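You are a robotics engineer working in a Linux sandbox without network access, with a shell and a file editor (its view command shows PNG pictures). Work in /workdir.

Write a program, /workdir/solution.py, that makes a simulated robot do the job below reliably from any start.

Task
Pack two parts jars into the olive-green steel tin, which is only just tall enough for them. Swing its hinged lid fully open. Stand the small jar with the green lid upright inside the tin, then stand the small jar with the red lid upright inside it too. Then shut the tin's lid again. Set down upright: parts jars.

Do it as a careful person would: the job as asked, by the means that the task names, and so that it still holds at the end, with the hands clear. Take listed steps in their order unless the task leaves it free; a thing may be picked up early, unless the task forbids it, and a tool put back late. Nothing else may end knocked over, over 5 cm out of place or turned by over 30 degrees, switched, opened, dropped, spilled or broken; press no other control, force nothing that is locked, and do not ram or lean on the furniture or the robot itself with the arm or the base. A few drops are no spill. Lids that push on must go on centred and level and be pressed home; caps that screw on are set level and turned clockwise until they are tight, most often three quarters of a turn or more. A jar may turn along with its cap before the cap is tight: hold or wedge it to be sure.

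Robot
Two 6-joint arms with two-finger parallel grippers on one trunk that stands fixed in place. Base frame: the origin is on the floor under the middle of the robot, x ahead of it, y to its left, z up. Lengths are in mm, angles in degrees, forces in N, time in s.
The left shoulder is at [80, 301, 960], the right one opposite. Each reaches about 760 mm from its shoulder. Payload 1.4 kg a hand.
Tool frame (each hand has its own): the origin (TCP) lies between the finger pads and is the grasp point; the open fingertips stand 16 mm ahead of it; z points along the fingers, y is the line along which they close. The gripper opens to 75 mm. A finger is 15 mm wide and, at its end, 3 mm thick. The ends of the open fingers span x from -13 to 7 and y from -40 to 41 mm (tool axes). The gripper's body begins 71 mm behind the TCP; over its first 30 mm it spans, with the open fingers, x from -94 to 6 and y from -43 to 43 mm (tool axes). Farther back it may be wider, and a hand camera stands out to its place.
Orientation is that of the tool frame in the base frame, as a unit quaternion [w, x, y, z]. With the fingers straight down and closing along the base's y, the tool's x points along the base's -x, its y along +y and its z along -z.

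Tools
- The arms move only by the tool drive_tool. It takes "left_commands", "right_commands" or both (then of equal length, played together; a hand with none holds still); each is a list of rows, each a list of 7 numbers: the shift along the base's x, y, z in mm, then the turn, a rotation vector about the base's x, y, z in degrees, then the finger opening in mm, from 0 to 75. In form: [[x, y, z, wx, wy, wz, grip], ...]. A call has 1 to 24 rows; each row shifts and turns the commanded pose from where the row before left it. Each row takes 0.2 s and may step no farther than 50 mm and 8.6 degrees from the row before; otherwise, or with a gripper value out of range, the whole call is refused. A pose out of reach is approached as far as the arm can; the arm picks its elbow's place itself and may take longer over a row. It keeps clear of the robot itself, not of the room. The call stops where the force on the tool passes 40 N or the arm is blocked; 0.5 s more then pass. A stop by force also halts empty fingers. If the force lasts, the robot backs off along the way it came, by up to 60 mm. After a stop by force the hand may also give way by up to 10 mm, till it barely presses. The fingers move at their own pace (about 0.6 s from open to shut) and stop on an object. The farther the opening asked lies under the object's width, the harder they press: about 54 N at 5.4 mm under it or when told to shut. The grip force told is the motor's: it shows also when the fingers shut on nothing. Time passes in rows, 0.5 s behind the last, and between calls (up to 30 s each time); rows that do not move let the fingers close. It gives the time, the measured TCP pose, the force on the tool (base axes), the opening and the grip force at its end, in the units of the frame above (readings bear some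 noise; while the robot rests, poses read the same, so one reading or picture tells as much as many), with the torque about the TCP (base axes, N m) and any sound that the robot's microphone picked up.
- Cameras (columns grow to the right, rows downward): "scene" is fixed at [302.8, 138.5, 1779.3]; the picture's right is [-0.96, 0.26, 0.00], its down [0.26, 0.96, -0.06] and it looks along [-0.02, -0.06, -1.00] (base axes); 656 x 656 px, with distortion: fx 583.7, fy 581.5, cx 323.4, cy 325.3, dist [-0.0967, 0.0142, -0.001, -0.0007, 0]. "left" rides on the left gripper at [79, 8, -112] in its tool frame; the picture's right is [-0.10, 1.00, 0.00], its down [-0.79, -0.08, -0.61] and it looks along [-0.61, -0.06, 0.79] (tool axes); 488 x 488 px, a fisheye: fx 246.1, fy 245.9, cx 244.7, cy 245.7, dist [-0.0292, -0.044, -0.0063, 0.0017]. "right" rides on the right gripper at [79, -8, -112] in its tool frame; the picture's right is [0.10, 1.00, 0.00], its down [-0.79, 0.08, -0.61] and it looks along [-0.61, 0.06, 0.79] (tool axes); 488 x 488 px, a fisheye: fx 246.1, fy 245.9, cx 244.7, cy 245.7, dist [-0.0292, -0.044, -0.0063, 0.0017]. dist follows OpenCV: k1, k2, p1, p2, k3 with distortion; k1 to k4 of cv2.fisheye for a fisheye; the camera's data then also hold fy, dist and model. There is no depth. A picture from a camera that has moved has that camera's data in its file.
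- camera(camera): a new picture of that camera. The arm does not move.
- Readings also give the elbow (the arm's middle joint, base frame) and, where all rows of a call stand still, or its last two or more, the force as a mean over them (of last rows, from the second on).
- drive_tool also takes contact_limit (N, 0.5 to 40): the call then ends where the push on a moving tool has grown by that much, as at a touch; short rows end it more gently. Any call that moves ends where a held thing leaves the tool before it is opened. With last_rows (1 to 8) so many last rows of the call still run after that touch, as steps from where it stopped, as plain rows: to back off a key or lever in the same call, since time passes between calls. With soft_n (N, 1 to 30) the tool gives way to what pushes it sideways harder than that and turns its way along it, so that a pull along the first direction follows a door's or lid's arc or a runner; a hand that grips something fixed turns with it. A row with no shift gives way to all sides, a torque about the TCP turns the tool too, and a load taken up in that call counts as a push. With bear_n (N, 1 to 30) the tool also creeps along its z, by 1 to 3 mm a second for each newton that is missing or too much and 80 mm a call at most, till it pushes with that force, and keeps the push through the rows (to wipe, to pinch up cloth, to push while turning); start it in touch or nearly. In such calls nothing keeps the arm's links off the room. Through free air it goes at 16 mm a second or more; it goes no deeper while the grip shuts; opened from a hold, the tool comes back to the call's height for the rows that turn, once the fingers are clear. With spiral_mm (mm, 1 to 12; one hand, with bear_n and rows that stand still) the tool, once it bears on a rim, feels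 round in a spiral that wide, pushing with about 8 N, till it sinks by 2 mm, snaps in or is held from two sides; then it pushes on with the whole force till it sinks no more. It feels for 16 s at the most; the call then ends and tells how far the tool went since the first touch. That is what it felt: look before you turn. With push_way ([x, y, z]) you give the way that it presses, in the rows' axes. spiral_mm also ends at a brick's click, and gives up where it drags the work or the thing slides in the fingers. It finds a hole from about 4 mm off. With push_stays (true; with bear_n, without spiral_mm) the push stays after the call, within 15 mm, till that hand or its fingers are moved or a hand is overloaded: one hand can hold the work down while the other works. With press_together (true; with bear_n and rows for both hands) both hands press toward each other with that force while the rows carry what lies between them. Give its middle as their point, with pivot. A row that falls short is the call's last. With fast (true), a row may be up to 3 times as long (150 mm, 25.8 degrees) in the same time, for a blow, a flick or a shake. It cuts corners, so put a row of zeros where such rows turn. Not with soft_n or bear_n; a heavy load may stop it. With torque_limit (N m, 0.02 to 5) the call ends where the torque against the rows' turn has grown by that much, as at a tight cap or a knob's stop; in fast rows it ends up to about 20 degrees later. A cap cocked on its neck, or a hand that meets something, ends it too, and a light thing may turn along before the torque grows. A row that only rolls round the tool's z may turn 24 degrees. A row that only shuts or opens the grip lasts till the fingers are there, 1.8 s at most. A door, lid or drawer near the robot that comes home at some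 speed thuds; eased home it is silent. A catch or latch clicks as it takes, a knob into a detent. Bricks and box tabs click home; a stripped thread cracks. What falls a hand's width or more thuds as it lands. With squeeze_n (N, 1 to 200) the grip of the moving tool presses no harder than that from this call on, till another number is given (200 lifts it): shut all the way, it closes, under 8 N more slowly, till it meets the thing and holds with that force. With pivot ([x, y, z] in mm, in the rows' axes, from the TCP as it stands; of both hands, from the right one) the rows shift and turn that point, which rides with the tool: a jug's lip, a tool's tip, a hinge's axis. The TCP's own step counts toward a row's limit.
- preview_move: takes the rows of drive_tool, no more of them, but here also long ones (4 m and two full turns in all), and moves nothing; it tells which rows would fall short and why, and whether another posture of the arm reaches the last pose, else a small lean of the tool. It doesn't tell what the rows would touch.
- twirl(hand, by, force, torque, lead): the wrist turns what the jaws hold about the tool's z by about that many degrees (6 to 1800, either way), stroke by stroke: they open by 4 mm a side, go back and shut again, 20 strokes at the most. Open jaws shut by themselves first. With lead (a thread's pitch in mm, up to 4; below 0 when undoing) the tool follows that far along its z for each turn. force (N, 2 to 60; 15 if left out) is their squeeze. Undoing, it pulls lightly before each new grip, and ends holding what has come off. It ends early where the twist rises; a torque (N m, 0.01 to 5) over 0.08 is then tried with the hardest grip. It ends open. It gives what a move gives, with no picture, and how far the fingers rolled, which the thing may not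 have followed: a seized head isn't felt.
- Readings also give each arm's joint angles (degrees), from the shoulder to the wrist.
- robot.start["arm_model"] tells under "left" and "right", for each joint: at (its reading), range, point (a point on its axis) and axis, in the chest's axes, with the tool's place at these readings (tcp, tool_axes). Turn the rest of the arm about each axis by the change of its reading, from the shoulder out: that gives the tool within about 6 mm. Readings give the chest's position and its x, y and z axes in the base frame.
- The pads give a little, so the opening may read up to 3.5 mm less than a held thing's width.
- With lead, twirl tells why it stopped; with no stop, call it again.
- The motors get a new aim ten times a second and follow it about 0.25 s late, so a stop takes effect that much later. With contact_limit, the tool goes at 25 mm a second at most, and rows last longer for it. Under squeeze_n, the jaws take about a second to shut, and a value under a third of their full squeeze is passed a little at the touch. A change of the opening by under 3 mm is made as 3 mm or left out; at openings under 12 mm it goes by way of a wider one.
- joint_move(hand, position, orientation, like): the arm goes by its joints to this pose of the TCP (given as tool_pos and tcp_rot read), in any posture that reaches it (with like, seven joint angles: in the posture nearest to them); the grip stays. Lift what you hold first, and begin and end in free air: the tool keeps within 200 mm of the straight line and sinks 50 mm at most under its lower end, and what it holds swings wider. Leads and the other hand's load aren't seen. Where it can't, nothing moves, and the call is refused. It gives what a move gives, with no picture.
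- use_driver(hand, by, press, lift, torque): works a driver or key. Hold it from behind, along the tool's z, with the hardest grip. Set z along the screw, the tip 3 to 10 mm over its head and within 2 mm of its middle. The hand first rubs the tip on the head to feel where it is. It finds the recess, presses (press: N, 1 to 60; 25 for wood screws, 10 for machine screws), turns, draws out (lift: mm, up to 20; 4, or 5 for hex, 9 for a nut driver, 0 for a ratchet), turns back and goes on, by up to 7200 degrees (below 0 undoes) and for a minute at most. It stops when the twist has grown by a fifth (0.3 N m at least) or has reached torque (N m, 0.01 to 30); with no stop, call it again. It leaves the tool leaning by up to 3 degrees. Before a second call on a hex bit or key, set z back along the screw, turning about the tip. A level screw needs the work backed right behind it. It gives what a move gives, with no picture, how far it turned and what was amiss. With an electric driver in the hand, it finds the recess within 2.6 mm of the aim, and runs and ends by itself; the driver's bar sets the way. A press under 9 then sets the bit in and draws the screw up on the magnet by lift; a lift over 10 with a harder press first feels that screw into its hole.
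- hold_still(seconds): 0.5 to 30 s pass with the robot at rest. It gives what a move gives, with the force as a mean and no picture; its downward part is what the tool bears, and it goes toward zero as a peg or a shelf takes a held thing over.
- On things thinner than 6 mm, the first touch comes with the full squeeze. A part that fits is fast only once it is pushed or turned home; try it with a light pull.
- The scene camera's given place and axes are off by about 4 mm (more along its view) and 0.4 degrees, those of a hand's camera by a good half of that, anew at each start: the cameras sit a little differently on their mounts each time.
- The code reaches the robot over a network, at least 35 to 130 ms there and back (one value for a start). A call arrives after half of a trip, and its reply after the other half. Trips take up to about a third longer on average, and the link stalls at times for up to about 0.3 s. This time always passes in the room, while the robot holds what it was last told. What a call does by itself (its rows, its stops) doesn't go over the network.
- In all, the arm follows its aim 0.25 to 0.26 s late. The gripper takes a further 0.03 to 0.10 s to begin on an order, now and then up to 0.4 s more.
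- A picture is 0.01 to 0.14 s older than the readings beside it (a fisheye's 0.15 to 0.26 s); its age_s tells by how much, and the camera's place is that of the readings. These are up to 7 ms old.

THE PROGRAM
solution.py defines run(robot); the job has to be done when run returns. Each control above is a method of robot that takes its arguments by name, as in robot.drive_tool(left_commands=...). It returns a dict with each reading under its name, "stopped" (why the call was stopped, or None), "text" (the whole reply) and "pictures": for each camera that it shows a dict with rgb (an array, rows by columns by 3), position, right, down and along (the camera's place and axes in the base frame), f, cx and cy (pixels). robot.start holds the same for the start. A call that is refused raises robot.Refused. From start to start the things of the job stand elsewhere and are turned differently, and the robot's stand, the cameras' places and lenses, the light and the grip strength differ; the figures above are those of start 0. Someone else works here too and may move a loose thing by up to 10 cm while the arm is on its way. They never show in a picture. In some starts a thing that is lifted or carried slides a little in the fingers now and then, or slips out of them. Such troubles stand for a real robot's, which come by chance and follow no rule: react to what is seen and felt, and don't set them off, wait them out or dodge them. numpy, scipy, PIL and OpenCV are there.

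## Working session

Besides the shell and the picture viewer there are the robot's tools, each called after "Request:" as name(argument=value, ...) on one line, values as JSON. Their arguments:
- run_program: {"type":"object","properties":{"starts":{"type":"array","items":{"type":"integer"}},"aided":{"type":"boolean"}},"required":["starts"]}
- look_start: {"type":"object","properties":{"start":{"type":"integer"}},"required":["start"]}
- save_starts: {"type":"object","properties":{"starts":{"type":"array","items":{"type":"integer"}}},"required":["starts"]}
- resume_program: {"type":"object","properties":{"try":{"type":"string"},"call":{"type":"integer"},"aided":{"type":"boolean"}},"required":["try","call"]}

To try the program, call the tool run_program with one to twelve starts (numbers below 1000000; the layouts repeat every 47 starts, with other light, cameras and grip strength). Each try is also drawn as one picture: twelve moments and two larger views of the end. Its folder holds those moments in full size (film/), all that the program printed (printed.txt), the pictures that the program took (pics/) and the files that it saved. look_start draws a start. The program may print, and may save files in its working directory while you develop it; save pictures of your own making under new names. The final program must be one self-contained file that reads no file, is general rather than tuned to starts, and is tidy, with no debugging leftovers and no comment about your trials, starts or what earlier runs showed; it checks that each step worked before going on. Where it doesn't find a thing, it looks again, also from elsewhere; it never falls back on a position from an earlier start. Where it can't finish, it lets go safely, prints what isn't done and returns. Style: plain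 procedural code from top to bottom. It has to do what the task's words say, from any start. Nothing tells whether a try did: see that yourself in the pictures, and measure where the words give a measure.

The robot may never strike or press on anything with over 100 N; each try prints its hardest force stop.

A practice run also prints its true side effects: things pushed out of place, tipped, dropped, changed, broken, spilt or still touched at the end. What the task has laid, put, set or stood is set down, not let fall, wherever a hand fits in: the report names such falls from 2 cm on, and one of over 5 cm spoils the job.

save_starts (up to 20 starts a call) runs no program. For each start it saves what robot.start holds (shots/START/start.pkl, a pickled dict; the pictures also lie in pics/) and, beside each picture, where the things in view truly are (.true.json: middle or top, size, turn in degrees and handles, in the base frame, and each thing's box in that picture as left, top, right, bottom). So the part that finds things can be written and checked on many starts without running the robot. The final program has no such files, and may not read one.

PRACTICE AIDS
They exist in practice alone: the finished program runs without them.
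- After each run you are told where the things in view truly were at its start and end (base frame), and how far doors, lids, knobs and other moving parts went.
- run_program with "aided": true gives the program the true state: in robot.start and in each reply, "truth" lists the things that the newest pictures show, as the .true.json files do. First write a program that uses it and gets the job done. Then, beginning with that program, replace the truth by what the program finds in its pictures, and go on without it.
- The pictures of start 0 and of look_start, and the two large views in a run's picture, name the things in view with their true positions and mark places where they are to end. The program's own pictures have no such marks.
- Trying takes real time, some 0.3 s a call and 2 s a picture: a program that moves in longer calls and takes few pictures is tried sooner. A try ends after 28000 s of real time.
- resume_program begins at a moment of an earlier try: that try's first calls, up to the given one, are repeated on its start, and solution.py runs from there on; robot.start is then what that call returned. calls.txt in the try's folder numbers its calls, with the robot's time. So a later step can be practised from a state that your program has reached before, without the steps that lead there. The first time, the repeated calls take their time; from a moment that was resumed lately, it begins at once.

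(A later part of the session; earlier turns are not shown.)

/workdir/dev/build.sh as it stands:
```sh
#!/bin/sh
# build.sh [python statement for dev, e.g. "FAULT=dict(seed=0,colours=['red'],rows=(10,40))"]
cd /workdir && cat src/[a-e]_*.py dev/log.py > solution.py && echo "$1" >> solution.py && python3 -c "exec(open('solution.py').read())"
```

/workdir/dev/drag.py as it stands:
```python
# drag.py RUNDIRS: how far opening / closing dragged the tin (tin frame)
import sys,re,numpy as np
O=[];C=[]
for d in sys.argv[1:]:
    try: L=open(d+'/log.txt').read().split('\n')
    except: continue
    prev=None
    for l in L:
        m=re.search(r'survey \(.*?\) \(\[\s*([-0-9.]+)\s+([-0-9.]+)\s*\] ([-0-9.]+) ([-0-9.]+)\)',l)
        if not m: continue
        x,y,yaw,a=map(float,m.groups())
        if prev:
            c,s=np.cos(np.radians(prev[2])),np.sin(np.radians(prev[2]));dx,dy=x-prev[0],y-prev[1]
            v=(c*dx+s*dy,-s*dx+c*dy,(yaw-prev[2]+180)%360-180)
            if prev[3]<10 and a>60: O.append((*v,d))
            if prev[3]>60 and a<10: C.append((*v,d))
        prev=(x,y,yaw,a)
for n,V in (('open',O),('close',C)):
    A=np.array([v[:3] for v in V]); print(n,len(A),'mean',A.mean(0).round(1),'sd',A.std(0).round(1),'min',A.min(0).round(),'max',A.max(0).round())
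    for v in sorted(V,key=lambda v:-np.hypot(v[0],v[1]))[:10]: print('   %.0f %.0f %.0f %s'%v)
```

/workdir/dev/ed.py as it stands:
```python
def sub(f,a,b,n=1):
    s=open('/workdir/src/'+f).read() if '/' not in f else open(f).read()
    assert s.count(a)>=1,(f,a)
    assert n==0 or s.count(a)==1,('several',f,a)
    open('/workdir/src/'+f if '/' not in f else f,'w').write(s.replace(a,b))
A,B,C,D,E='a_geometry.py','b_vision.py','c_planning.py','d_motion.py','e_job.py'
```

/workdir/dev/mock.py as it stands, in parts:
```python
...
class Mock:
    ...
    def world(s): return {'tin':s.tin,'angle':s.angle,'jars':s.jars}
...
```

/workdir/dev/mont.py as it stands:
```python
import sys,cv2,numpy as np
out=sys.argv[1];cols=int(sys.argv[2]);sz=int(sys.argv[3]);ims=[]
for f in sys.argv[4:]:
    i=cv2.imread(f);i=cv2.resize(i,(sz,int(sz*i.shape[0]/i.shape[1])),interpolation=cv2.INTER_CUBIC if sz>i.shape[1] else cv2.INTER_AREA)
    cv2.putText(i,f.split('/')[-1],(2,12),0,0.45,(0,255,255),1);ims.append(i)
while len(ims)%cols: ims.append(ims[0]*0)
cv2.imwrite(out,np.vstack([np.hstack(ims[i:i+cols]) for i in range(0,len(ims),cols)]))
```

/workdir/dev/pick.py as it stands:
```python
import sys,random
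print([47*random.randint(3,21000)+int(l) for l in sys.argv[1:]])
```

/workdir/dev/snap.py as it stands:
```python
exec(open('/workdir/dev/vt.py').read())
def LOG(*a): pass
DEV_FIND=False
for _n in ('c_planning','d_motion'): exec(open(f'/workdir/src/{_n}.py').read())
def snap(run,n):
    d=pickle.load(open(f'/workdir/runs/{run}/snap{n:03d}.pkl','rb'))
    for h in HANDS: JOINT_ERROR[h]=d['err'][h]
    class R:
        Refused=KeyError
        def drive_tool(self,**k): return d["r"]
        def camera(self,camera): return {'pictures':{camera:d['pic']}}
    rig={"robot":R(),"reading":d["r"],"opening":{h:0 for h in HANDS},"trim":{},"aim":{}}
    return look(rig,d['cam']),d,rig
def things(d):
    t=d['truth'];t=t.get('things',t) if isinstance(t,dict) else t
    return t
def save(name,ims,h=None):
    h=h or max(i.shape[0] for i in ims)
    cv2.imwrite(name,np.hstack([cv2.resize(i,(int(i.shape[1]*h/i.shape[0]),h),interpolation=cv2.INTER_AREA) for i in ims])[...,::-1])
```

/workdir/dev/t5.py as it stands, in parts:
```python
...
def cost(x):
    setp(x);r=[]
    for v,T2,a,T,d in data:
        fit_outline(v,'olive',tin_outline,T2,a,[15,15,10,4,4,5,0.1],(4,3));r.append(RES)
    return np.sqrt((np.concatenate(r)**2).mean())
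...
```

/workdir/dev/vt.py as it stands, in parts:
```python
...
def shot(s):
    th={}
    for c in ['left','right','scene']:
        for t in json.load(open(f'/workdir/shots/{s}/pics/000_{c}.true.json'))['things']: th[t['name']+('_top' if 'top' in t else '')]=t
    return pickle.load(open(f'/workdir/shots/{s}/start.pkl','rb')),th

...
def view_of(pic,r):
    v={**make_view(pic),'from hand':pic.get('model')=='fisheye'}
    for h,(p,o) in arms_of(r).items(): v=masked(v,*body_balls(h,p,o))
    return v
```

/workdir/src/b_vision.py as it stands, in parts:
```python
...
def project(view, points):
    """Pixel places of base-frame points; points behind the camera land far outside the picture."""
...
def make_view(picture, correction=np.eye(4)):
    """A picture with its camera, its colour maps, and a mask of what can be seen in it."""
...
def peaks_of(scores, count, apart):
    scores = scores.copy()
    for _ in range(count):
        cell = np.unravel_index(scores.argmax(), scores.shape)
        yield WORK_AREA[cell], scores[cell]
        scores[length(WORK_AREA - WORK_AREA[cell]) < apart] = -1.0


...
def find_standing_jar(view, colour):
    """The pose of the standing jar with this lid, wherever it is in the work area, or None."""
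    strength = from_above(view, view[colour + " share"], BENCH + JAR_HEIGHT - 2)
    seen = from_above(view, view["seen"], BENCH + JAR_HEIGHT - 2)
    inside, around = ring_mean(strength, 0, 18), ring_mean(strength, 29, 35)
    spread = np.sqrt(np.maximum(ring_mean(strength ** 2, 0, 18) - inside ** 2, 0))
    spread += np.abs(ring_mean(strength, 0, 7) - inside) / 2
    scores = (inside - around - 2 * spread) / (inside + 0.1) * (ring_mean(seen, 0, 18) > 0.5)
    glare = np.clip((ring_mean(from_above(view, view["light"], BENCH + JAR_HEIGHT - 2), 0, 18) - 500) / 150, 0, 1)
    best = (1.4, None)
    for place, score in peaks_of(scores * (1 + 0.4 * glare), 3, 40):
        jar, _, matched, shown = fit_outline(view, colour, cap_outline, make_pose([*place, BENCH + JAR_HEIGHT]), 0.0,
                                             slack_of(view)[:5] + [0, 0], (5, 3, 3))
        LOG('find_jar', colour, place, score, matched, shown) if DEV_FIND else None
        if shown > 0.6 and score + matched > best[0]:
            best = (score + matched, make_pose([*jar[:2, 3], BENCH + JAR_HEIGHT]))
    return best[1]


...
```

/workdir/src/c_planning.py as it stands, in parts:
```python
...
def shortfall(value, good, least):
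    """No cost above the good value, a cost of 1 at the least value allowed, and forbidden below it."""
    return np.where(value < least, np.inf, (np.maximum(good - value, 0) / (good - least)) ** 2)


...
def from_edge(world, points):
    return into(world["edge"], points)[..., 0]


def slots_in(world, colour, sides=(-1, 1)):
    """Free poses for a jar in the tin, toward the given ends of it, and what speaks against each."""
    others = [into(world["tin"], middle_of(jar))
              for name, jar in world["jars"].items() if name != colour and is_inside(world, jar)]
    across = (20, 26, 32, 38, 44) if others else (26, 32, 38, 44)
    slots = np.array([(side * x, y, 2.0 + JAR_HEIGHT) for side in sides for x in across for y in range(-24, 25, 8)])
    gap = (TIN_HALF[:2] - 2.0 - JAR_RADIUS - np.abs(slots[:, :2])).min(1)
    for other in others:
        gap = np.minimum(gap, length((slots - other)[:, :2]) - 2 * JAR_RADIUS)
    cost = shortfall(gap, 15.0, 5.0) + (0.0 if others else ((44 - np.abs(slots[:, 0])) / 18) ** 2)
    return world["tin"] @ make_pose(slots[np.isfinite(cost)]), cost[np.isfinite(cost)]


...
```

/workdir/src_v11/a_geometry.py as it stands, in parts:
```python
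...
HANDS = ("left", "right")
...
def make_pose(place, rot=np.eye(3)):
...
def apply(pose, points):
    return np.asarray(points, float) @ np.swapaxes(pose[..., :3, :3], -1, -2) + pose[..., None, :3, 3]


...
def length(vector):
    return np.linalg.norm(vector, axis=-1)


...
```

```bash
cd /workdir && python3 - <<'EOF'
import pickle
R=pickle.load(open('/tmp/R.pkl','rb'))
k=lambda r:r[1]*(1+.4*r[3])+r[2]
F=[r for r in R if not r[5] and r[4]>.6 and r[0]!='blue' and not (r[6] and k(r)>1.7)]
print('false highest');[print(' %s raw %.2f m %.2f glare %.2f'%r[:4],'%.2f'%k(r),r[6],*r[7:]) for r in sorted(F,key=k)[::-1][:8]]
print('false in glare');[print(' %s raw %.2f m %.2f glare %.2f'%r[:4],'%.2f'%k(r),r[6],*r[7:]) for r in sorted([r for r in F if r[3]>.3],key=k)[::-1][:8]]
EOF
```

```text
false highest
 green raw 0.73 m 0.62 glare 1.00 1.64 False 209540 [417.5  97.5] 109_scene.json
 green raw 0.66 m 0.48 glare 1.00 1.41 False 70785 [ 880.  -362.5] 004_scene.json
 green raw 0.55 m 0.85 glare 0.00 1.40 False 521183 [365. 415.] 004_scene.json
 green raw 0.66 m 0.48 glare 1.00 1.40 False 70785 [ 880.  -362.5] 176_scene.json
 green raw 0.55 m 0.85 glare 0.00 1.40 False 521183 [365. 415.] 142_scene.json
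 green raw 0.48 m 0.87 glare 0.00 1.35 False 35 [342.5 380. ] 004_scene.json
 green raw 0.47 m 0.87 glare 0.00 1.34 False 31 [342.5 315. ] 106_scene.json
 green raw 0.46 m 0.87 glare 0.00 1.33 False 539572 [395.  377.5] 005_scene.json
false in glare
 green raw 0.73 m 0.62 glare 1.00 1.64 False 209540 [417.5  97.5] 109_scene.json
 green raw 0.66 m 0.48 glare 1.00 1.41 False 70785 [ 880.  -362.5] 004_scene.json
 green raw 0.66 m 0.48 glare 1.00 1.40 False 70785 [ 880.  -362.5] 176_scene.json
 green raw 0.42 m 0.63 glare 1.00 1.22 False 170329 [ 732.5 -142.5] 230_scene.json
 green raw 0.28 m 0.67 glare 1.00 1.06 False 170329 [ 732.5 -142.5] 004_scene.json
 green raw 0.23 m 0.70 glare 1.00 1.02 False 480412 [812.5  85. ] 201_scene.json
 green raw 0.40 m 0.50 glare 0.74 1.02 False 71 [ 880.  -477.5] 116_scene.json
 green raw 0.46 m 0.48 glare 0.38 1.02 False 31 [ 880.  -422.5] 106_scene.json
```

```bash
cd /workdir && python3 - <<'EOF'
import pickle
R=pickle.load(open('/tmp/R.pkl','rb'))
k=lambda r:r[1]*(1+.4*r[3])+r[2]
P=lambda L:[print(' %s raw %.2f m %.2f glare %.2f'%r[:4],'%.2f'%k(r),r[6],*r[7:]) for r in L]
F=[r for r in R if not r[5] and r[4]>.6 and r[0]=='red' and not (r[6] and k(r)>1.7)]
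print('false red');P(sorted(F,key=k)[::-1][:5]); print('glare');P(sorted([r for r in F if r[3]>.3],key=k)[::-1][:3])
print('true green');P(sorted([r for r in R if r[5] and r[4]>.6 and r[0]=='green'],key=k)[:6])
print('true red no glare');P(sorted([r for r in R if r[5] and r[4]>.6 and r[0]=='red' and r[3]<.4],key=k)[:5])
EOF
ls dev/t*.py | while read f; do grep -l "find_jar\|find_standing" $f; done; cat > dev/e18.py <<'EOF'
# hand-camera candidates in the start pictures
exec(open('/workdir/dev/vt.py').read())
R=[]
def LOG(*a):
    if a[0]=='find_jar' and a[5]>.6: R.append((a[1],a[3]+a[4],length(a[2]-P[a[1]])<70,s,c,a[2]))
for s in range(40):
    st,th=shot(s); P={c:np.array((th.get(n) or th.get(c+' jar lid') or {'centre':[0,0]})['centre'][:2]) for c,n in (('green','M5 parts jar'),('red','M3 parts jar'))}
    for c in HANDS:
        v=view_of(st['pictures'][c],st)
        for col in P: find_standing_jar(v,col)
for col in ('green','red'):
    print(col,'true',np.sort([r[1] for r in R if r[0]==col and r[2]]).round(2).tolist()[:25],sum(r[0]==col and r[2] for r in R))
    print(col,'false',np.sort([r[1] for r in R if r[0]==col and not r[2]]).round(2).tolist()[::-1][:10])
EOF
python3 dev/e18.py
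```

```text
false red
 red raw 0.17 m 0.50 glare 0.00 0.67 False 636511 [142.5  82.5] 004_scene.json
 red raw 0.03 m 0.62 glare 0.00 0.66 False 15 [ 760.  -527.5] 004_scene.json
 red raw 0.19 m 0.47 glare 0.00 0.65 False 13 [152.5 172.5] 177_scene.json
 red raw 0.14 m 0.50 glare 0.00 0.64 False 636511 [142.5  40. ] 147_scene.json
 red raw 0.15 m 0.48 glare 0.00 0.63 False 13 [ 145.  -502.5] 004_scene.json
glare
 red raw 0.00 m 0.00 glare 0.34 0.00 False 432063 [627.5 202.5] 189_scene.json
 red raw 0.00 m 0.00 glare 1.00 0.00 False 711790 [690.   52.5] 136_scene.json
 red raw 0.00 m 0.00 glare 1.00 0.00 False 591080 [477.5 180. ] 145_scene.json
true green
 green raw 0.86 m 1.00 glare 0.00 1.86 False 783453 [675. -35.] 004_scene.json
 green raw 0.86 m 1.00 glare 0.00 1.86 False 14 [ 622.5 -110. ] 004_scene.json
 green raw 0.86 m 1.00 glare 0.00 1.86 False 60 [550.  -32.5] 004_scene.json
 green raw 0.86 m 1.00 glare 0.00 1.86 False 349076 [635.  -77.5] 004_scene.json
 green raw 0.86 m 1.00 glare 0.00 1.86 False 851698 [ 627.5 -202.5] 004_scene.json
 green raw 0.87 m 1.00 glare 0.00 1.87 False 49 [ 620. -200.] 475_scene.json
true red no glare
 red raw 0.00 m 0.00 glare 0.00 0.00 False 725465 [367.5 105. ] 141_scene.json
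 red raw 0.72 m 1.00 glare 0.11 1.75 False 14 [382.5 137.5] 004_scene.json
 red raw 0.77 m 1.00 glare 0.00 1.77 False 78571 [365. 145.] 004_scene.json
 red raw 0.81 m 1.00 glare 0.00 1.81 False 60 [312.5 212.5] 004_scene.json
 red raw 0.82 m 1.00 glare 0.00 1.82 False 437371 [195.  227.5] 004_scene.json
dev/t13.py
dev/t22.py
dev/t30.py
dev/t33.py
green true [0.99, 1.47, 1.5, 1.58, 1.58, 1.62, 1.64, 1.65, 1.65, 1.66, 1.66, 1.67, 1.67, 1.68, 1.69, 1.7, 1.7, 1.71, 1.73, 1.73, 1.74, 1.74, 1.74, 1.75, 1.75] 43
green false [1.43, 1.41, 1.37, 1.37, 1.36, 1.35, 1.35, 1.35, 1.34, 1.34]
red true [0.0, 1.56, 1.57, 1.6, 1.6, 1.61, 1.64, 1.65, 1.67, 1.68, 1.69, 1.71, 1.74, 1.75, 1.77, 1.77, 1.78, 1.78, 1.79, 1.79, 1.81, 1.81, 1.82, 1.82, 1.82] 74
red false [1.07, 0.89, 0.84, 0.79, 0.76, 0.74, 0.7, 0.69, 0.69, 0.67]
```

```bash
cd /workdir && python3 - <<'EOF'
exec(open('/workdir/dev/ed.py').read())
sub(B,'''    best = (1.4, None)
    for place, score in peaks_of(scores * (1 + 0.4 * glare), 3, 40):
''','''    # Glare washes out red and blue lids. A green one keeps its colour, but circuit boards look much like it.
    best = (1.5 if colour == "green" else 1.4, None)
    for place, score in peaks_of(scores * (1 + 1.5 * glare * (colour != "green")), 3, 40):
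''')
EOF
cat > dev/e19.py <<'EOF'
# regression: v11 vs current vision on scene pictures (first and last survey) and on hand snaps
import sys,glob,json,re,os,pickle
def load(d):
    g={'DEV_FIND':False,'LOG':lambda *a:None}
    for n in ('a_geometry','b_vision'): exec(open(f'/workdir/{d}/{n}.py').read(),g)
    return g
O,N=load('src_v11'),load('src'); import numpy as np,cv2
done=set();n=0
for d in sorted(glob.glob('/workdir/runs/*_start*'))[::-1]:
    s=int(re.search(r'start(\d+)',d)[1]); fs=sorted(glob.glob(d+'/pics/*scene.json'))
    if s in done or len(fs)<5 or s%2!=int(sys.argv[1]): continue
    done.add(s)
    for f,ang in ((fs[1],(0.,100.)),(fs[-3],(100.,0.))):
        p=json.load(open(f)); p['rgb']=cv2.imread(f[:-4]+'png')[...,::-1]; v={**N['make_view'](p),'from hand':False}; n+=1
        for c in ('green','red','blue'):
            a,b=(G['find_standing_jar'](v,c) for G in (O,N))
            if (a is None)!=(b is None) or a is not None and np.abs(a-b).max()>4: print(s,f[-14:],c,None if a is None else a[:2,3].round(),None if b is None else b[:2,3].round(),flush=True)
        a,b=(G['find_tin'](v,ang) for G in (O,N))
        if (a is None)!=(b is None) or a is not None and (np.abs(a[0]-b[0]).max()>3 or N['turn_vector'](a[0][:3,:3]@b[0][:3,:3].T)[2]**2>4 or abs(a[1]-b[1])>2): print(s,f[-14:],'tin',a and (a[0][:2,3],a[1]),b and (b[0][:2,3],b[1]),flush=True)
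print('pictures',n)
EOF
(python3 dev/e19.py 0 > /tmp/a0.txt 2>&1 &); timeout 560 python3 dev/e19.py 1; sleep 10; cat /tmp/a0.txt; python3 dev/e16.py | tail -2
```

```text
165489 004_scene.json blue None [ 628. -304.]
pictures 108
501586 004_scene.json red None [604. 156.]
813776 079_scene.json green [392.   4.] None
pictures 114
0.6989247311827957 0.8303571428571429
0.7522935779816514 1.0
```

```bash
cd /workdir && cat > /tmp/q.py <<'EOF'
exec(open('/workdir/dev/vt.py').read())
LOG=lambda *a:print(*a)
f=glob.glob('/workdir/runs/*813776/pics/079_scene.json')[0]; p=json.load(open(f)); p['rgb']=cv2.imread(f[:-4]+'png')[...,::-1]; v={**make_view(p),'from hand':False}
find_standing_jar(v,'green'); q=project(v,np.array([392,4,808.])).astype(int)
cv2.imwrite('/workdir/pics/a.png',cv2.resize(p['rgb'][q[1]-90:q[1]+90,q[0]-90:q[0]+90,::-1],(450,450),interpolation=cv2.INTER_CUBIC))
EOF
python3 /tmp/q.py
```

```text
find_jar green [390.    2.5] 0.69730556 0.65 1.0
find_jar green [390.  422.5] 0.46398494 0.7 1.0
find_jar green [255.   57.5] 0.15603554 0.45 1.0
```

View /workdir/pics/a.png

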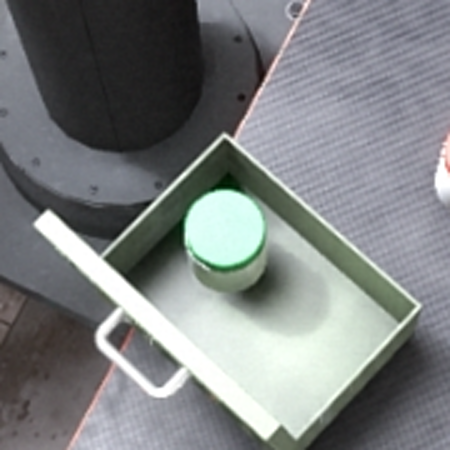

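```bash
cd /workdir && python3 - <<'EOF'
exec(open('/workdir/dev/ed.py').read())
sub(B,'''    # Glare washes out red and blue lids. A green one keeps its colour, but circuit boards look much like it.
    best = (1.5 if colour == "green" else 1.4, None)
    for place, score in peaks_of(scores * (1 + 1.5 * glare * (colour != "green")), 3, 40):
''','''    # Glare washes a lid out. Less is allowed for that with green, as circuit boards look much like such a lid.
    best, allowance = ((1.5, None), 0.4) if colour == "green" else ((1.4, None), 1.5)
    for place, score in peaks_of(scores * (1 + allowance * glare), 3, 40):
''')
sub(C,'''    return world["tin"] @ make_pose(slots[np.isfinite(cost)]), cost[np.isfinite(cost)]
''','''    cost += np.minimum(shortfall(from_edge(world, apply(world["tin"], slots)), 40.0, 12.0), 2.0)
    return world["tin"] @ make_pose(slots[np.isfinite(cost)]), cost[np.isfinite(cost)]
''')
EOF
for s in 2 11 12 14 15; do python3 dev/places.py $s $((s+1)); done > /tmp/p1.txt 2>&1 &
for s in 18 24 25 26 30 37; do python3 dev/places.py $s $((s+1)); done; wait; cat /tmp/p1.txt
```

```text
18 gap 60->60 stay 1.50  green right 0.64 tilt 40 cpu 2.6
24 gap 65->65 stay 0.91  green right 0.46 tilt 30 cpu 3.0
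25 gap 82->82 stay 9.42 -> total 4.71 job 2.17 shift [  0. -20.] yaw -45 green right 1.07 tilt 50 cpu 37.1
26 gap 55->75 stay 4.65 -> total 2.59 job 1.24 shift [14. 14.] yaw 0 green right 0.29 tilt 15 cpu 12.2
30 gap 58->73 stay 2.95 -> total 2.35 job 0.99 shift [20.  0.] yaw 0 green right 0.29 tilt 15 cpu 15.8
37 gap 63->63 stay 2.19  green right 1.33 tilt 50 cpu 1.7
2 gap 69->69 stay 9.48 -> total 5.45 job 1.67 shift [ 0. 20.] yaw -75 green right 0.66 tilt 45 cpu 62.1
11 gap 64->64 stay 1.41  green right 0.53 tilt 30 cpu 1.9
12 gap 72->72 stay 1.62  green right 0.93 tilt 50 cpu 1.4
14 gap 64->64 stay 1.07  green right 0.54 tilt 35 cpu 2.2
15 gap 61->61 stay 1.47  green left 0.38 tilt 25 cpu 4.9
```

```bash
cd /workdir; cp -r src src_v12; dev/build.sh; python3 dev/pick.py 6 16 11 18 37 2 25 5
```

```text
[433628, 275248, 539853, 309184, 567891, 468639, 177826, 505302]
```

Request:
run_program(starts=[433628,275248,539853,309184,567891,468639,177826,505302])

```text
start 433628: the program ran to its end; ended at 316 s after 174 calls; force stops 0; side effects: none; picture: runs/050_start433628/film.png
truly, at the start (base frame, mm): battery tin lid middle [377.0, 124.0, 814.0], turned to -0.0 degrees (shut 0.0, open 100.0); M5 parts jar middle [495.0, -57.0, 777.0], turned -45.0 degrees; steel battery tin top [373.0, 129.0, 752.0], turned 39.0 degrees; M3 parts jar middle [255.0, 184.0, 777.0], turned -45.0 degrees; red jar lid middle [255.0, 184.0, 802.0], turned -45.0 degrees; blue jar lid middle [587.0, -120.0, 802.0], turned -45.0 degrees; green jar lid middle [495.0, -57.0, 802.0], turned -45.0 degrees; circuit board middle [350.0, 392.0, 756.0], turned -53.0 degrees; M2 parts jar middle [587.0, -120.0, 777.0], turned -45.0 degrees; parts dish middle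 [412.0, 344.0, 762.0], turned -45.0 degrees; steel battery tin middle [373.0, 129.0, 781.0], turned 39.0 degrees; radio throttle stick middle [501.0, 297.0, 811.0], turned to -25.0 degrees (shut -25.0, open 25.0); circuit board middle [297.0, 445.0, 756.0], turned -39.0 degrees; radio yaw gimbal middle [509.0, 305.0, 788.0], turned to 0.0 degrees (shut -25.0, open 25.0); radio arm switch middle [524.0, 337.0, 803.0], turned to -20.0 degrees (shut -20.0, open 20.0); radio power button middle [539.0, 270.0, 792.0], slid to -0.0 (shut 0.0, open 2.0)
truly, at the end (base frame, mm): battery tin lid middle [381.0, 120.0, 814.0], turned to -0.0 degrees (shut 0.0, open 100.0); circuit board middle [297.0, 445.0, 756.0], turned -39.0 degrees; circuit board middle [350.0, 392.0, 756.0], turned -53.0 degrees; soldering iron middle [313.0, 624.0, 790.0], turned 45.0 degrees; solder wire tube middle [384.0, 537.0, 757.0], turned 25.0 degrees; iron stand middle [304.0, 615.0, 775.0], turned -45.0 degrees; parts dish middle [412.0, 344.0, 762.0], turned -45.0 degrees; nail brush middle [449.0, 499.0, 767.0], turned 35.0 degrees; soldering iron cord middle [143.0, 647.0, 756.0]; insulating tape middle [502.0, 431.0, 759.0], turned -45.0 degrees; brass wool middle [442.0, 633.0, 769.0], slid to -0.0 (shut 0.0, open 7.0); radio yaw gimbal middle [509.0, 305.0, 788.0], turned to 0.0 degrees (shut -25.0, open 25.0); brass wool tip cleaner middle [442.0, 633.0, 761.0], turned -45.0 degrees; radio power button middle [539.0, 270.0, 792.0], slid to -0.0 (shut 0.0, open 2.0); soldering temperature dial middle [272.0, 798.0, 828.0], turned to -125.0 degrees (shut -125.0, open 125.0); radio controller middle [543.0, 275.0, 774.0], turned -45.0 degrees
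truly, parts that move: battery tin lid turns from 0 (shut) to 100 (open) degrees: -0 at the start, -0 to 100 on the way, -0 at the end; radio throttle stick turns from -25 (shut) to 25 (open) degrees: -25 at the start, -25 to -25 on the way, -25 at the end; radio yaw gimbal turns from -25 (shut) to 25 (open) degrees: 0 at the start, 0 to 0 on the way, 0 at the end; radio arm switch turns from -20 (shut) to 20 (open) degrees: -20 at the start, -20 to -20 on the way, -20 at the end; radio power button slides from 0 (shut) to 2 (open) mm: -0 at the start, -0 to -0 on the way, -0 at the end; radio pitch stick turns from -25 (shut) to 25 (open) degrees: -0 at the start, -0 to -0 on the way, -0 at the end; radio roll gimbal turns from -25 (shut) to 25 (open) degrees: 0 at the start, 0 to 0 on the way, 0 at the end; brass wool slides from 0 (shut) to 7 (open) mm: -0 at the start, -0 to -0 on the way, -0 at the end
Done: both jars stand in the tin and its lid is shut.

start 275248: the program ran to its end; ended at 300 s after 162 calls; force stops 0; side effects: none; picture: runs/050_start275248/film.png
truly, at the start (base frame, mm): battery tin lid middle [362.0, 71.0, 814.0], turned to -0.0 degrees (shut 0.0, open 100.0); M5 parts jar middle [459.0, -21.0, 777.0], turned -45.0 degrees; M3 parts jar middle [218.0, 220.0, 777.0], turned -45.0 degrees; red jar lid middle [218.0, 220.0, 802.0], turned -45.0 degrees; steel battery tin middle [367.0, 69.0, 781.0], turned -111.0 degrees; green jar lid middle [459.0, -21.0, 802.0], turned -45.0 degrees; circuit board middle [385.0, 357.0, 756.0], turned -53.0 degrees; parts dish middle [448.0, 309.0, 762.0], turned -45.0 degrees; circuit board middle [332.0, 410.0, 756.0], turned -39.0 degrees; blue jar lid middle [551.0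, -84.0, 802.0], turned -45.0 degrees; radio yaw gimbal middle [544.0, 270.0, 788.0], turned to 0.0 degrees (shut -25.0, open 25.0); M2 parts jar middle [551.0, -84.0, 777.0], turned -45.0 degrees; radio controller middle [579.0, 239.0, 774.0], turned -45.0 degrees; radio roll gimbal middle [610.0, 205.0, 788.0], turned to 0.0 degrees (shut -25.0, open 25.0); insulating tape middle [537.0, 396.0, 759.0], turned -45.0 degrees; nail brush middle [484.0, 463.0, 767.0], turned 35.0 degrees
truly, at the end (base frame, mm): battery tin lid middle [364.0, 74.0, 814.0], turned to -0.0 degrees (shut 0.0, open 100.0); circuit board middle [332.0, 410.0, 756.0], turned -39.0 degrees; soldering iron middle [348.0, 588.0, 790.0], turned 45.0 degrees; circuit board middle [385.0, 357.0, 756.0], turned -53.0 degrees; solder wire tube middle [420.0, 501.0, 757.0], turned 25.0 degrees; iron stand middle [339.0, 580.0, 775.0], turned -45.0 degrees; soldering iron cord middle [178.0, 612.0, 756.0]; nail brush middle [484.0, 463.0, 767.0], turned 35.0 degrees; parts dish middle [448.0, 309.0, 762.0], turned -45.0 degrees; brass wool middle [477.0, 598.0, 769.0], slid to -0.0 (shut 0.0, open 7.0); brass wool tip cleaner middle [477.0, 598.0, 761.0], turned -45.0 degrees; insulating tape middle [537.0, 396.0, 759.0], turned -45.0 degrees; radio throttle stick middle [536.0, 262.0, 811.0], turned to -25.0 degrees (shut -25.0, open 25.0); radio yaw gimbal middle [544.0, 270.0, 788.0], turned to 0.0 degrees (shut -25.0, open 25.0); soldering station middle [339.0, 764.0, 785.0], turned -45.0 degrees; radio power button middle [574.0, 235.0, 792.0], slid to -0.0 (shut 0.0, open 2.0)
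truly, parts that move: battery tin lid turns from 0 (shut) to 100 (open) degrees: -0 at the start, -0 to 99.3 on the way, -0 at the end; radio yaw gimbal turns from -25 (shut) to 25 (open) degrees: 0 at the start, 0 to 0 on the way, 0 at the end; radio roll gimbal turns from -25 (shut) to 25 (open) degrees: 0 at the start, 0 to 0 on the way, 0 at the end; soldering station switch turns from -20 (shut) to 20 (open) degrees: -20 at the start, -20 to -20 on the way, -20 at the end; brass wool slides from 0 (shut) to 7 (open) mm: -0 at the start, -0 to -0 on the way, -0 at the end; soldering temperature dial turns from -125 (shut) to 125 (open) degrees: -125 at the start, -125 to -125 on the way, -125 at the end; radio throttle stick turns from -25 (shut) to 25 (open) degrees: -25 at the start, -25 to -25 on the way, -25 at the end; radio power button slides from 0 (shut) to 2 (open) mm: -0 at the start, -0 to -0 on the way, -0 at the end
Done: both jars stand in the tin and its lid is shut.

start 539853: the program ran to its end; ended at 199 s after 116 calls; force stops 0; side effects: none; picture: runs/050_start539853/film.png
truly, at the start (base frame, mm): battery tin lid middle [462.0, -76.0, 814.0], turned to -0.0 degrees (shut 0.0, open 100.0); M5 parts jar middle [637.0, -198.0, 777.0], turned -45.0 degrees; M3 parts jar middle [397.0, 42.0, 777.0], turned -45.0 degrees; red jar lid middle [397.0, 42.0, 802.0], turned -45.0 degrees; steel battery tin middle [461.0, -82.0, 781.0], turned 172.0 degrees; radio throttle stick middle [536.0, 262.0, 811.0], turned to -25.0 degrees (shut -25.0, open 25.0); parts dish middle [447.0, 309.0, 762.0], turned -45.0 degrees; green jar lid middle [637.0, -198.0, 802.0], turned -45.0 degrees; circuit board middle [385.0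, 357.0, 756.0], turned -53.0 degrees; radio yaw gimbal middle [544.0, 270.0, 788.0], turned to 0.0 degrees (shut -25.0, open 25.0); radio power button middle [574.0, 235.0, 792.0], slid to -0.0 (shut 0.0, open 2.0); radio pitch stick middle [609.0, 205.0, 814.0], turned to -0.0 degrees (shut -25.0, open 25.0); radio controller middle [579.0, 240.0, 774.0], turned -45.0 degrees; radio roll gimbal middle [609.0, 205.0, 788.0], turned to 0.0 degrees (shut -25.0, open 25.0); radio arm switch middle [559.0, 302.0, 803.0], turned to -20.0 degrees (shut -20.0, open 20.0)
truly, at the end (base frame, mm): battery tin lid middle [462.0, -85.0, 814.0], turned to -0.0 degrees (shut 0.0, open 100.0); M3 parts jar middle [436.0, -79.0, 779.0], turned -93.0 degrees; circuit board middle [332.0, 410.0, 756.0], turned -39.0 degrees; soldering iron middle [348.0, 589.0, 790.0], turned 45.0 degrees; circuit board middle [385.0, 357.0, 756.0], turned -53.0 degrees; solder wire tube middle [419.0, 501.0, 757.0], turned 25.0 degrees; iron stand middle [339.0, 580.0, 775.0], turned -45.0 degrees; soldering iron cord middle [178.0, 612.0, 756.0]; nail brush middle [484.0, 463.0, 767.0], turned 35.0 degrees; parts dish middle [447.0, 309.0, 762.0], turned -45.0 degrees; brass wool middle [477.0, 598.0, 769.0], slid to -0.0 (shut 0.0, open 7.0); brass wool tip cleaner middle [477.0, 598.0, 761.0], turned -45.0 degrees; insulating tape middle [537.0, 396.0, 759.0], turned -45.0 degrees; radio throttle stick middle [536.0, 262.0, 811.0], turned to -25.0 degrees (shut -25.0, open 25.0); radio arm switch middle [559.0, 302.0, 803.0], turned to -20.0 degrees (shut -20.0, open 20.0); radio yaw gimbal middle [544.0, 270.0, 788.0], turned to 0.0 degrees (shut -25.0, open 25.0)
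truly, parts that move: battery tin lid turns from 0 (shut) to 100 (open) degrees: -0 at the start, -0 to 100 on the way, -0 at the end; radio throttle stick turns from -25 (shut) to 25 (open) degrees: -25 at the start, -25 to -25 on the way, -25 at the end; radio yaw gimbal turns from -25 (shut) to 25 (open) degrees: 0 at the start, 0 to 0 on the way, 0 at the end; radio power button slides from 0 (shut) to 2 (open) mm: -0 at the start, -0 to -0 on the way, -0 at the end; radio pitch stick turns from -25 (shut) to 25 (open) degrees: -0 at the start, -0 to -0 on the way, -0 at the end; radio roll gimbal turns from -25 (shut) to 25 (open) degrees: 0 at the start, 0 to 0 on the way, 0 at the end; radio arm switch turns from -20 (shut) to 20 (open) degrees: -20 at the start, -20 to -20 on the way, -20 at the end; brass wool slides from 0 (shut) to 7 (open) mm: -0 at the start, -0 to -0 on the way, -0 at the end
Done: both jars stand in the tin and its lid is shut.

start 309184: the program ran to its end; ended at 201 s after 120 calls; force stops 0; side effects: none; picture: runs/050_start309184/film.png
truly, at the start (base frame, mm): battery tin lid middle [431.0, 16.0, 814.0], turned to -0.0 degrees (shut 0.0, open 100.0); M5 parts jar middle [639.0, -83.0, 777.0], turned -45.0 degrees; M3 parts jar middle [398.0, 158.0, 777.0], turned -45.0 degrees; red jar lid middle [398.0, 158.0, 802.0], turned -45.0 degrees; steel battery tin middle [434.0, 11.0, 781.0], turned -151.0 degrees; radio throttle stick middle [571.0, 297.0, 811.0], turned to -25.0 degrees (shut -25.0, open 25.0); parts dish middle [483.0, 344.0, 762.0], turned -45.0 degrees; circuit board middle [421.0, 392.0, 756.0], turned -53.0 degrees; radio yaw gimbal middle [580.0, 305.0, 788.0], turned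 to 0.0 degrees (shut -25.0, open 25.0); radio power button middle [610.0, 270.0, 792.0], slid to -0.0 (shut 0.0, open 2.0); circuit board middle [368.0, 445.0, 756.0], turned -39.0 degrees; radio controller middle [614.0, 275.0, 774.0], turned -45.0 degrees; radio pitch stick middle [645.0, 240.0, 814.0], turned to -0.0 degrees (shut -25.0, open 25.0); radio roll gimbal middle [645.0, 240.0, 788.0], turned to 0.0 degrees (shut -25.0, open 25.0); green jar lid middle [639.0, -83.0, 802.0], turned -45.0 degrees
truly, at the end (base frame, mm): battery tin lid middle [435.0, 7.0, 814.0], turned to -0.0 degrees (shut 0.0, open 100.0); M5 parts jar middle [472.0, 19.0, 779.0], turned -49.0 degrees; steel battery tin top [438.0, 2.0, 752.0], turned -154.0 degrees; M3 parts jar middle [408.0, 4.0, 779.0], turned -8.0 degrees; circuit board middle [368.0, 445.0, 756.0], turned -39.0 degrees; soldering iron middle [384.0, 624.0, 790.0], turned 45.0 degrees; circuit board middle [421.0, 392.0, 756.0], turned -53.0 degrees; solder wire tube middle [455.0, 537.0, 757.0], turned 25.0 degrees; iron stand middle [375.0, 615.0, 775.0], turned -45.0 degrees; soldering iron cord middle [214.0, 647.0, 756.0]; parts dish middle [483.0, 344.0, 762.0], turned -45.0 degrees; nail brush middle [520.0, 499.0, 767.0], turned 35.0 degrees; radio throttle stick middle [571.0, 297.0, 811.0], turned to -25.0 degrees (shut -25.0, open 25.0); insulating tape middle [573.0, 431.0, 759.0], turned -45.0 degrees; radio yaw gimbal middle [580.0, 305.0, 788.0], turned to 0.0 degrees (shut -25.0, open 25.0)
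truly, parts that move: battery tin lid turns from 0 (shut) to 100 (open) degrees: -0 at the start, -0 to 99.5 on the way, -0 at the end; radio throttle stick turns from -25 (shut) to 25 (open) degrees: -25 at the start, -25 to -25 on the way, -25 at the end; radio yaw gimbal turns from -25 (shut) to 25 (open) degrees: 0 at the start, 0 to 0 on the way, 0 at the end; radio power button slides from 0 (shut) to 2 (open) mm: -0 at the start, -0 to -0 on the way, -0 at the end; radio pitch stick turns from -25 (shut) to 25 (open) degrees: -0 at the start, -0 to -0 on the way, -0 at the end; radio roll gimbal turns from -25 (shut) to 25 (open) degrees: 0 at the start, 0 to 0 on the way, 0 at the end; brass wool slides from 0 (shut) to 7 (open) mm: -0 at the start, -0 to -0 on the way, -0 at the end
Done: both jars stand in the tin and its lid is shut.

start 567891: the program ran to its end; ended at 246 s after 142 calls; force stops 0; side effects: none; picture: runs/050_start567891/film.png
truly, at the start (base frame, mm): battery tin lid middle [467.0, -12.0, 814.0], turned to -0.0 degrees (shut 0.0, open 100.0); M5 parts jar middle [673.0, -48.0, 777.0], turned -45.0 degrees; M3 parts jar middle [433.0, 193.0, 777.0], turned -45.0 degrees; red jar lid middle [433.0, 193.0, 802.0], turned -45.0 degrees; steel battery tin middle [467.0, -17.0, 781.0], turned 179.0 degrees; parts dish middle [483.0, 345.0, 762.0], turned -45.0 degrees; radio throttle stick middle [571.0, 297.0, 811.0], turned to -25.0 degrees (shut -25.0, open 25.0); circuit board middle [421.0, 393.0, 756.0], turned -53.0 degrees; green jar lid middle [673.0, -48.0, 802.0], turned -45.0 degrees; radio yaw gimbal middle [580.0, 306.0, 788.0], turned to 0.0 degrees (shut -25.0, open 25.0); circuit board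 middle [368.0, 446.0, 756.0], turned -39.0 degrees; radio power button middle [609.0, 270.0, 792.0], slid to -0.0 (shut 0.0, open 2.0); radio controller middle [614.0, 275.0, 774.0], turned -45.0 degrees
truly, at the end (base frame, mm): battery tin lid middle [468.0, -12.0, 814.0], turned to -0.0 degrees (shut 0.0, open 100.0); M5 parts jar middle [507.0, -18.0, 779.0], turned -98.0 degrees; steel battery tin top [468.0, -18.0, 752.0], turned 179.0 degrees; M3 parts jar middle [439.0, -11.0, 779.0], turned 67.0 degrees; circuit board middle [368.0, 446.0, 756.0], turned -39.0 degrees; circuit board middle [421.0, 393.0, 756.0], turned -53.0 degrees; solder wire tube middle [455.0, 537.0, 757.0], turned 25.0 degrees; iron stand middle [375.0, 615.0, 775.0], turned -45.0 degrees; soldering iron cord middle [213.0, 647.0, 756.0]; parts dish middle [483.0, 345.0, 762.0], turned -45.0 degrees; nail brush middle [520.0, 499.0, 767.0], turned 35.0 degrees; radio throttle stick middle [571.0, 297.0, 811.0], turned to -25.0 degrees (shut -25.0, open 25.0); insulating tape middle [573.0, 432.0, 759.0], turned -45.0 degrees; radio arm switch middle [594.0, 337.0, 803.0], turned to -20.0 degrees (shut -20.0, open 20.0); radio yaw gimbal middle [580.0, 306.0, 788.0], turned to 0.0 degrees (shut -25.0, open 25.0); radio power button middle [609.0, 270.0, 792.0], slid to -0.0 (shut 0.0, open 2.0)
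truly, parts that move: battery tin lid turns from 0 (shut) to 100 (open) degrees: -0 at the start, -0 to 100 on the way, -0 at the end; radio throttle stick turns from -25 (shut) to 25 (open) degrees: -25 at the start, -25 to -25 on the way, -25 at the end; radio yaw gimbal turns from -25 (shut) to 25 (open) degrees: 0 at the start, 0 to 0 on the way, 0 at the end; radio power button slides from 0 (shut) to 2 (open) mm: -0 at the start, -0 to -0 on the way, -0 at the end; soldering station switch turns from -20 (shut) to 20 (open) degrees: -20 at the start, -20 to -20 on the way, -20 at the end; brass wool slides from 0 (shut) to 7 (open) mm: -0 at the start, -0 to -0 on the way, -0 at the end; radio pitch stick turns from -25 (shut) to 25 (open) degrees: -0 at the start, -0 to -0 on the way, -0 at the end; radio roll gimbal turns from -25 (shut) to 25 (open) degrees: 0 at the start, 0 to 0 on the way, 0 at the end
Done: both jars stand in the tin and its lid is shut.

start 468639: the program ran to its end; ended at 316 s after 167 calls; force stops 0; side effects: none; picture: runs/050_start468639/film.png
truly, at the start (base frame, mm): battery tin lid middle [580.0, -44.0, 814.0], turned to -0.0 degrees (shut 0.0, open 100.0); M5 parts jar middle [610.0, -190.0, 777.0], turned -90.0 degrees; M3 parts jar middle [610.0, 150.0, 777.0], turned -90.0 degrees; red jar lid middle [610.0, 150.0, 802.0], turned -90.0 degrees; steel battery tin middle [574.0, -43.0, 781.0], turned 77.0 degrees; green jar lid middle [610.0, -190.0, 802.0], turned -90.0 degrees
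truly, at the end (base frame, mm): battery tin lid middle [577.0, -48.0, 814.0], turned to -0.0 degrees (shut 0.0, open 100.0); blue jar lid middle [630.0, -300.0, 802.0], turned -90.0 degrees
truly, parts that move: battery tin lid turns from 0 (shut) to 100 (open) degrees: -0 at the start, -0 to 97.9 on the way, -0 at the end; radio pitch stick turns from -25 (shut) to 25 (open) degrees: -0 at the start, -0 to -0 on the way, -0 at the end; radio throttle stick turns from -25 (shut) to 25 (open) degrees: -25 at the start, -25 to -25 on the way, -25 at the end; radio power button slides from 0 (shut) to 2 (open) mm: -0 at the start, -0 to -0 on the way, -0 at the end; radio roll gimbal turns from -25 (shut) to 25 (open) degrees: 0 at the start, 0 to 0 on the way, 0 at the end; radio yaw gimbal turns from -25 (shut) to 25 (open) degrees: 0 at the start, 0 to 0 on the way, 0 at the end; radio beeper switch turns from -20 (shut) to 20 (open) degrees: -20 at the start, -20 to -20 on the way, -20 at the end
Done: both jars stand in the tin and its lid is shut.

start 177826: the program ran to its end; ended at 335 s after 179 calls; force stops 0; side effects: none; picture: runs/050_start177826/film.png
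truly, at the start (base frame, mm): battery tin lid middle [592.0, 44.0, 814.0], turned to -0.0 degrees (shut 0.0, open 100.0); M5 parts jar middle [610.0, -162.0, 777.0], turned -90.0 degrees; M3 parts jar middle [610.0, 178.0, 777.0], turned -90.0 degrees; red jar lid middle [610.0, 178.0, 802.0], turned -90.0 degrees; steel battery tin middle [587.0, 47.0, 781.0], turned 58.0 degrees; green jar lid middle [610.0, -162.0, 802.0], turned -90.0 degrees
truly, at the end (base frame, mm): battery tin lid middle [594.0, 38.0, 814.0], turned to -0.0 degrees (shut 0.0, open 100.0); steel battery tin top [590.0, 42.0, 752.0], turned 57.0 degrees
truly, parts that move: battery tin lid turns from 0 (shut) to 100 (open) degrees: -0 at the start, -0 to 98.2 on the way, -0 at the end; radio throttle stick turns from -25 (shut) to 25 (open) degrees: -25 at the start, -25 to -25 on the way, -25 at the end; radio yaw gimbal turns from -25 (shut) to 25 (open) degrees: 0 at the start, 0 to 0 on the way, 0 at the end; radio power button slides from 0 (shut) to 2 (open) mm: -0 at the start, -0 to -0 on the way, -0 at the end; radio pitch stick turns from -25 (shut) to 25 (open) degrees: -0 at the start, -0 to -0 on the way, -0 at the end; radio roll gimbal turns from -25 (shut) to 25 (open) degrees: 0 at the start, 0 to 0 on the way, 0 at the end; radio arm switch turns from -20 (shut) to 20 (open) degrees: -20 at the start, -20 to -20 on the way, -20 at the end; radio beeper switch turns from -20 (shut) to 20 (open) degrees: -20 at the start, -20 to -20 on the way, -20 at the end
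Done: both jars stand in the tin and its lid is shut.

start 505302: the program ran to its end; ended at 335 s after 193 calls; force stops 0; side effects: none; picture: runs/050_start505302/film.png
truly, at the start (base frame, mm): battery tin lid middle [421.0, 21.0, 814.0], turned to -0.0 degrees (shut 0.0, open 100.0); M5 parts jar middle [516.0, -77.0, 777.0], turned -45.0 degrees; M3 parts jar middle [275.0, 163.0, 777.0], turned -45.0 degrees; red jar lid middle [275.0, 163.0, 802.0], turned -45.0 degrees; steel battery tin middle [426.0, 22.0, 781.0], turned -79.0 degrees; circuit board middle [385.0, 357.0, 756.0], turned -53.0 degrees; green jar lid middle [516.0, -77.0, 802.0], turned -45.0 degrees; parts dish middle [447.0, 309.0, 762.0], turned -45.0 degrees; radio throttle stick middle [536.0, 262.0, 811.0], turned to -25.0 degrees (shut -25.0, open 25.0); circuit board middle [332.0, 410.0, 756.0], turned -39.0 degrees; radio yaw gimbal middle [544.0, 270.0, 788.0], turned to 0.0 degrees (shut -25.0, open 25.0); radio arm switch middle [559.0, 302.0, 803.0], turned to -20.0 degrees (shut -20.0, open 20.0); radio power button middle [574.0, 235.0, 792.0], slid to -0.0 (shut 0.0, open 2.0); radio controller middle [579.0, 240.0, 774.0], turned -45.0 degrees; radio pitch stick middle [609.0, 205.0, 814.0], turned to -0.0 degrees (shut -25.0, open 25.0); radio roll gimbal middle [609.0, 205.0, 788.0], turned to 0.0 degrees (shut -25.0, open 25.0)
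truly, at the end (base frame, mm): battery tin lid middle [420.0, 25.0, 814.0], turned to -0.0 degrees (shut 0.0, open 100.0); steel battery tin top [426.0, 26.0, 752.0], turned -77.0 degrees; circuit board middle [332.0, 410.0, 756.0], turned -39.0 degrees; soldering iron middle [348.0, 589.0, 790.0], turned 45.0 degrees; circuit board middle [385.0, 357.0, 756.0], turned -53.0 degrees; solder wire tube middle [419.0, 501.0, 757.0], turned 25.0 degrees; iron stand middle [339.0, 580.0, 775.0], turned -45.0 degrees; nail brush middle [484.0, 463.0, 767.0], turned 35.0 degrees; soldering iron cord middle [178.0, 612.0, 756.0]; parts dish middle [447.0, 309.0, 762.0], turned -45.0 degrees; brass wool middle [477.0, 598.0, 769.0], slid to -0.0 (shut 0.0, open 7.0); brass wool tip cleaner middle [477.0, 598.0, 761.0], turned -45.0 degrees; insulating tape middle [537.0, 396.0, 759.0], turned -45.0 degrees; radio throttle stick middle [536.0, 262.0, 811.0], turned to -25.0 degrees (shut -25.0, open 25.0); radio arm switch middle [559.0, 302.0, 803.0], turned to -20.0 degrees (shut -20.0, open 20.0); radio yaw gimbal middle [544.0, 270.0, 788.0], turned to 0.0 degrees (shut -25.0, open 25.0)
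truly, parts that move: battery tin lid turns from 0 (shut) to 100 (open) degrees: -0 at the start, -0 to 100 on the way, -0 at the end; radio throttle stick turns from -25 (shut) to 25 (open) degrees: -25 at the start, -25 to -25 on the way, -25 at the end; radio yaw gimbal turns from -25 (shut) to 25 (open) degrees: 0 at the start, 0 to 0 on the way, 0 at the end; radio arm switch turns from -20 (shut) to 20 (open) degrees: -20 at the start, -20 to -20 on the way, -20 at the end; radio power button slides from 0 (shut) to 2 (open) mm: -0 at the start, -0 to -0 on the way, -0 at the end; radio pitch stick turns from -25 (shut) to 25 (open) degrees: -0 at the start, -0 to -0 on the way, -0 at the end; radio roll gimbal turns from -25 (shut) to 25 (open) degrees: 0 at the start, 0 to 0 on the way, 0 at the end; soldering station switch turns from -20 (shut) to 20 (open) degrees: -20 at the start, -20 to -20 on the way, -20 at the end
Done: both jars stand in the tin and its lid is shut.
```

```bash
cd /workdir; python3 dev/brief.py runs/050_* | sed 's/\[NOTE transfer \([a-z]*\) \([a-z]*\) [0-9.]* stand_in_tin [-0-9.]*\]/\1-\2/g'; grep -h " edge" runs/050_*/log.txt | tr '\n' ';'; python3 dev/drag.py runs/049_* runs/050_* | head -5; python3 dev/mont.py pics/a.png 4 380 $(for d in runs/050_*; do ls $d/pics/*scene.png | tail -$( [ $(grep -c ' led True' $d/log.txt) -ge 4 ] && echo 3 || echo 2) | head -1; done)
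```

```text
050_start177826 . S pin@56 led@65 . S pin@95 led@108 . S green-right gri42.8@141 low42.8@164 jar?0.58@169.2 . S red-left gri43.1@206 low43.1@232 jar?0.45@237.3 . S pin@271 led@283 [HEARD heard: thud] . S pin@315 led@323 . S END 334.3 cpu 54.49
050_start275248 . S pin@54 led@60 . S pin@95 led@111 . S green-right gri44.1@145 low44.5@163 jar?0.63@167.9 . S red-left gri43.7@199 low43.7@213 . S pin@243 [HEARD heard: thud] led@256 . S pin@284 led@290 . S END 300.1 cpu 81.36
050_start309184 . S pin@30 led@43 . S green-right gri43.8@75 low43.8@95 . S red-left gri44.3@133 low44.3@147 . S pin@181 led@191 [HEARD heard: thud] . S END 201.3 cpu 13.30
050_start433628 . S pin@51 [NOTE settle missed 5.42] [NOTE joint_move] led@67 . S pin@93 led@111 . S green-right gri43.5@141 low43.5@157 . S red-left gri44.3@193 low43.7@210 . S pin@248 led@267 . S pin@295 led@306 [HEARD heard: thud] . S END 315.4 cpu 73.45
050_start468639 . S pin@56 led@64 . S pin@99 led@111 . S green-right gri44.2@146 low44.2@163 . S red-left gri43.8@201 low43.8@221 jar?0.41@226.1 . S pin@255 led@265 [HEARD heard: thud] . S pin@296 led@305 . S END 315.6 cpu 95.47
050_start505302 . S pin@55 led@65 . S pin@98 led@110 . S pin@139 led@145 . S green-right gri45.2@177 low45.2@192 . S red-left gri43.7@229 low43.7@245 . S pin@278 [HEARD heard: thud] led@289 . S pin@318 led@325 . S END 335.3 cpu 57.35
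050_start539853 . S pin@28 led@43 . S green-right gri44.1@75 tin?0.98/0.32@82.1 low44.1@92 . S red-right gri44.9@132 low44.9@146 . S pin@175 led@190 . S END 199.2 cpu 14.70
050_start567891 . S pin@32 led@45 . S green-right [NOTE settle missed 6.52] [NOTE joint_move] gri!!73.7@78 . S green-right gri44.4@114 tin?0.96/0.32@121.5 low44.4@131 . S red-left gri43.2@169 low43.2@187 . S pin@219 [HEARD heard: thud] led@234 . S END 245.3 cpu 13.83
   9.0 edge 0.10 (0.00 510.00);   9.2 edge 0.18 (45.00 212.50);   9.5 edge 0.12 (45.00 262.50);   6.3 edge 0.12 (45.00 207.50);   9.3 edge 0.14 (0.00 497.50);   9.0 edge 0.12 (45.00 205.00);   9.0 edge 0.10 (45.00 205.00);   9.2 edge 0.14 (44.00 260.00);open 13 mean [ 0.2  3.8 -1.4] sd [1.3 3.4 2.5] min [-2. -1. -6.] max [2. 9. 3.]
   2 9 -6 runs/050_start539853
   1 9 -3 runs/050_start309184
   1 6 -4 runs/049_start11023
   -2 6 -5 runs/050_start275248
```

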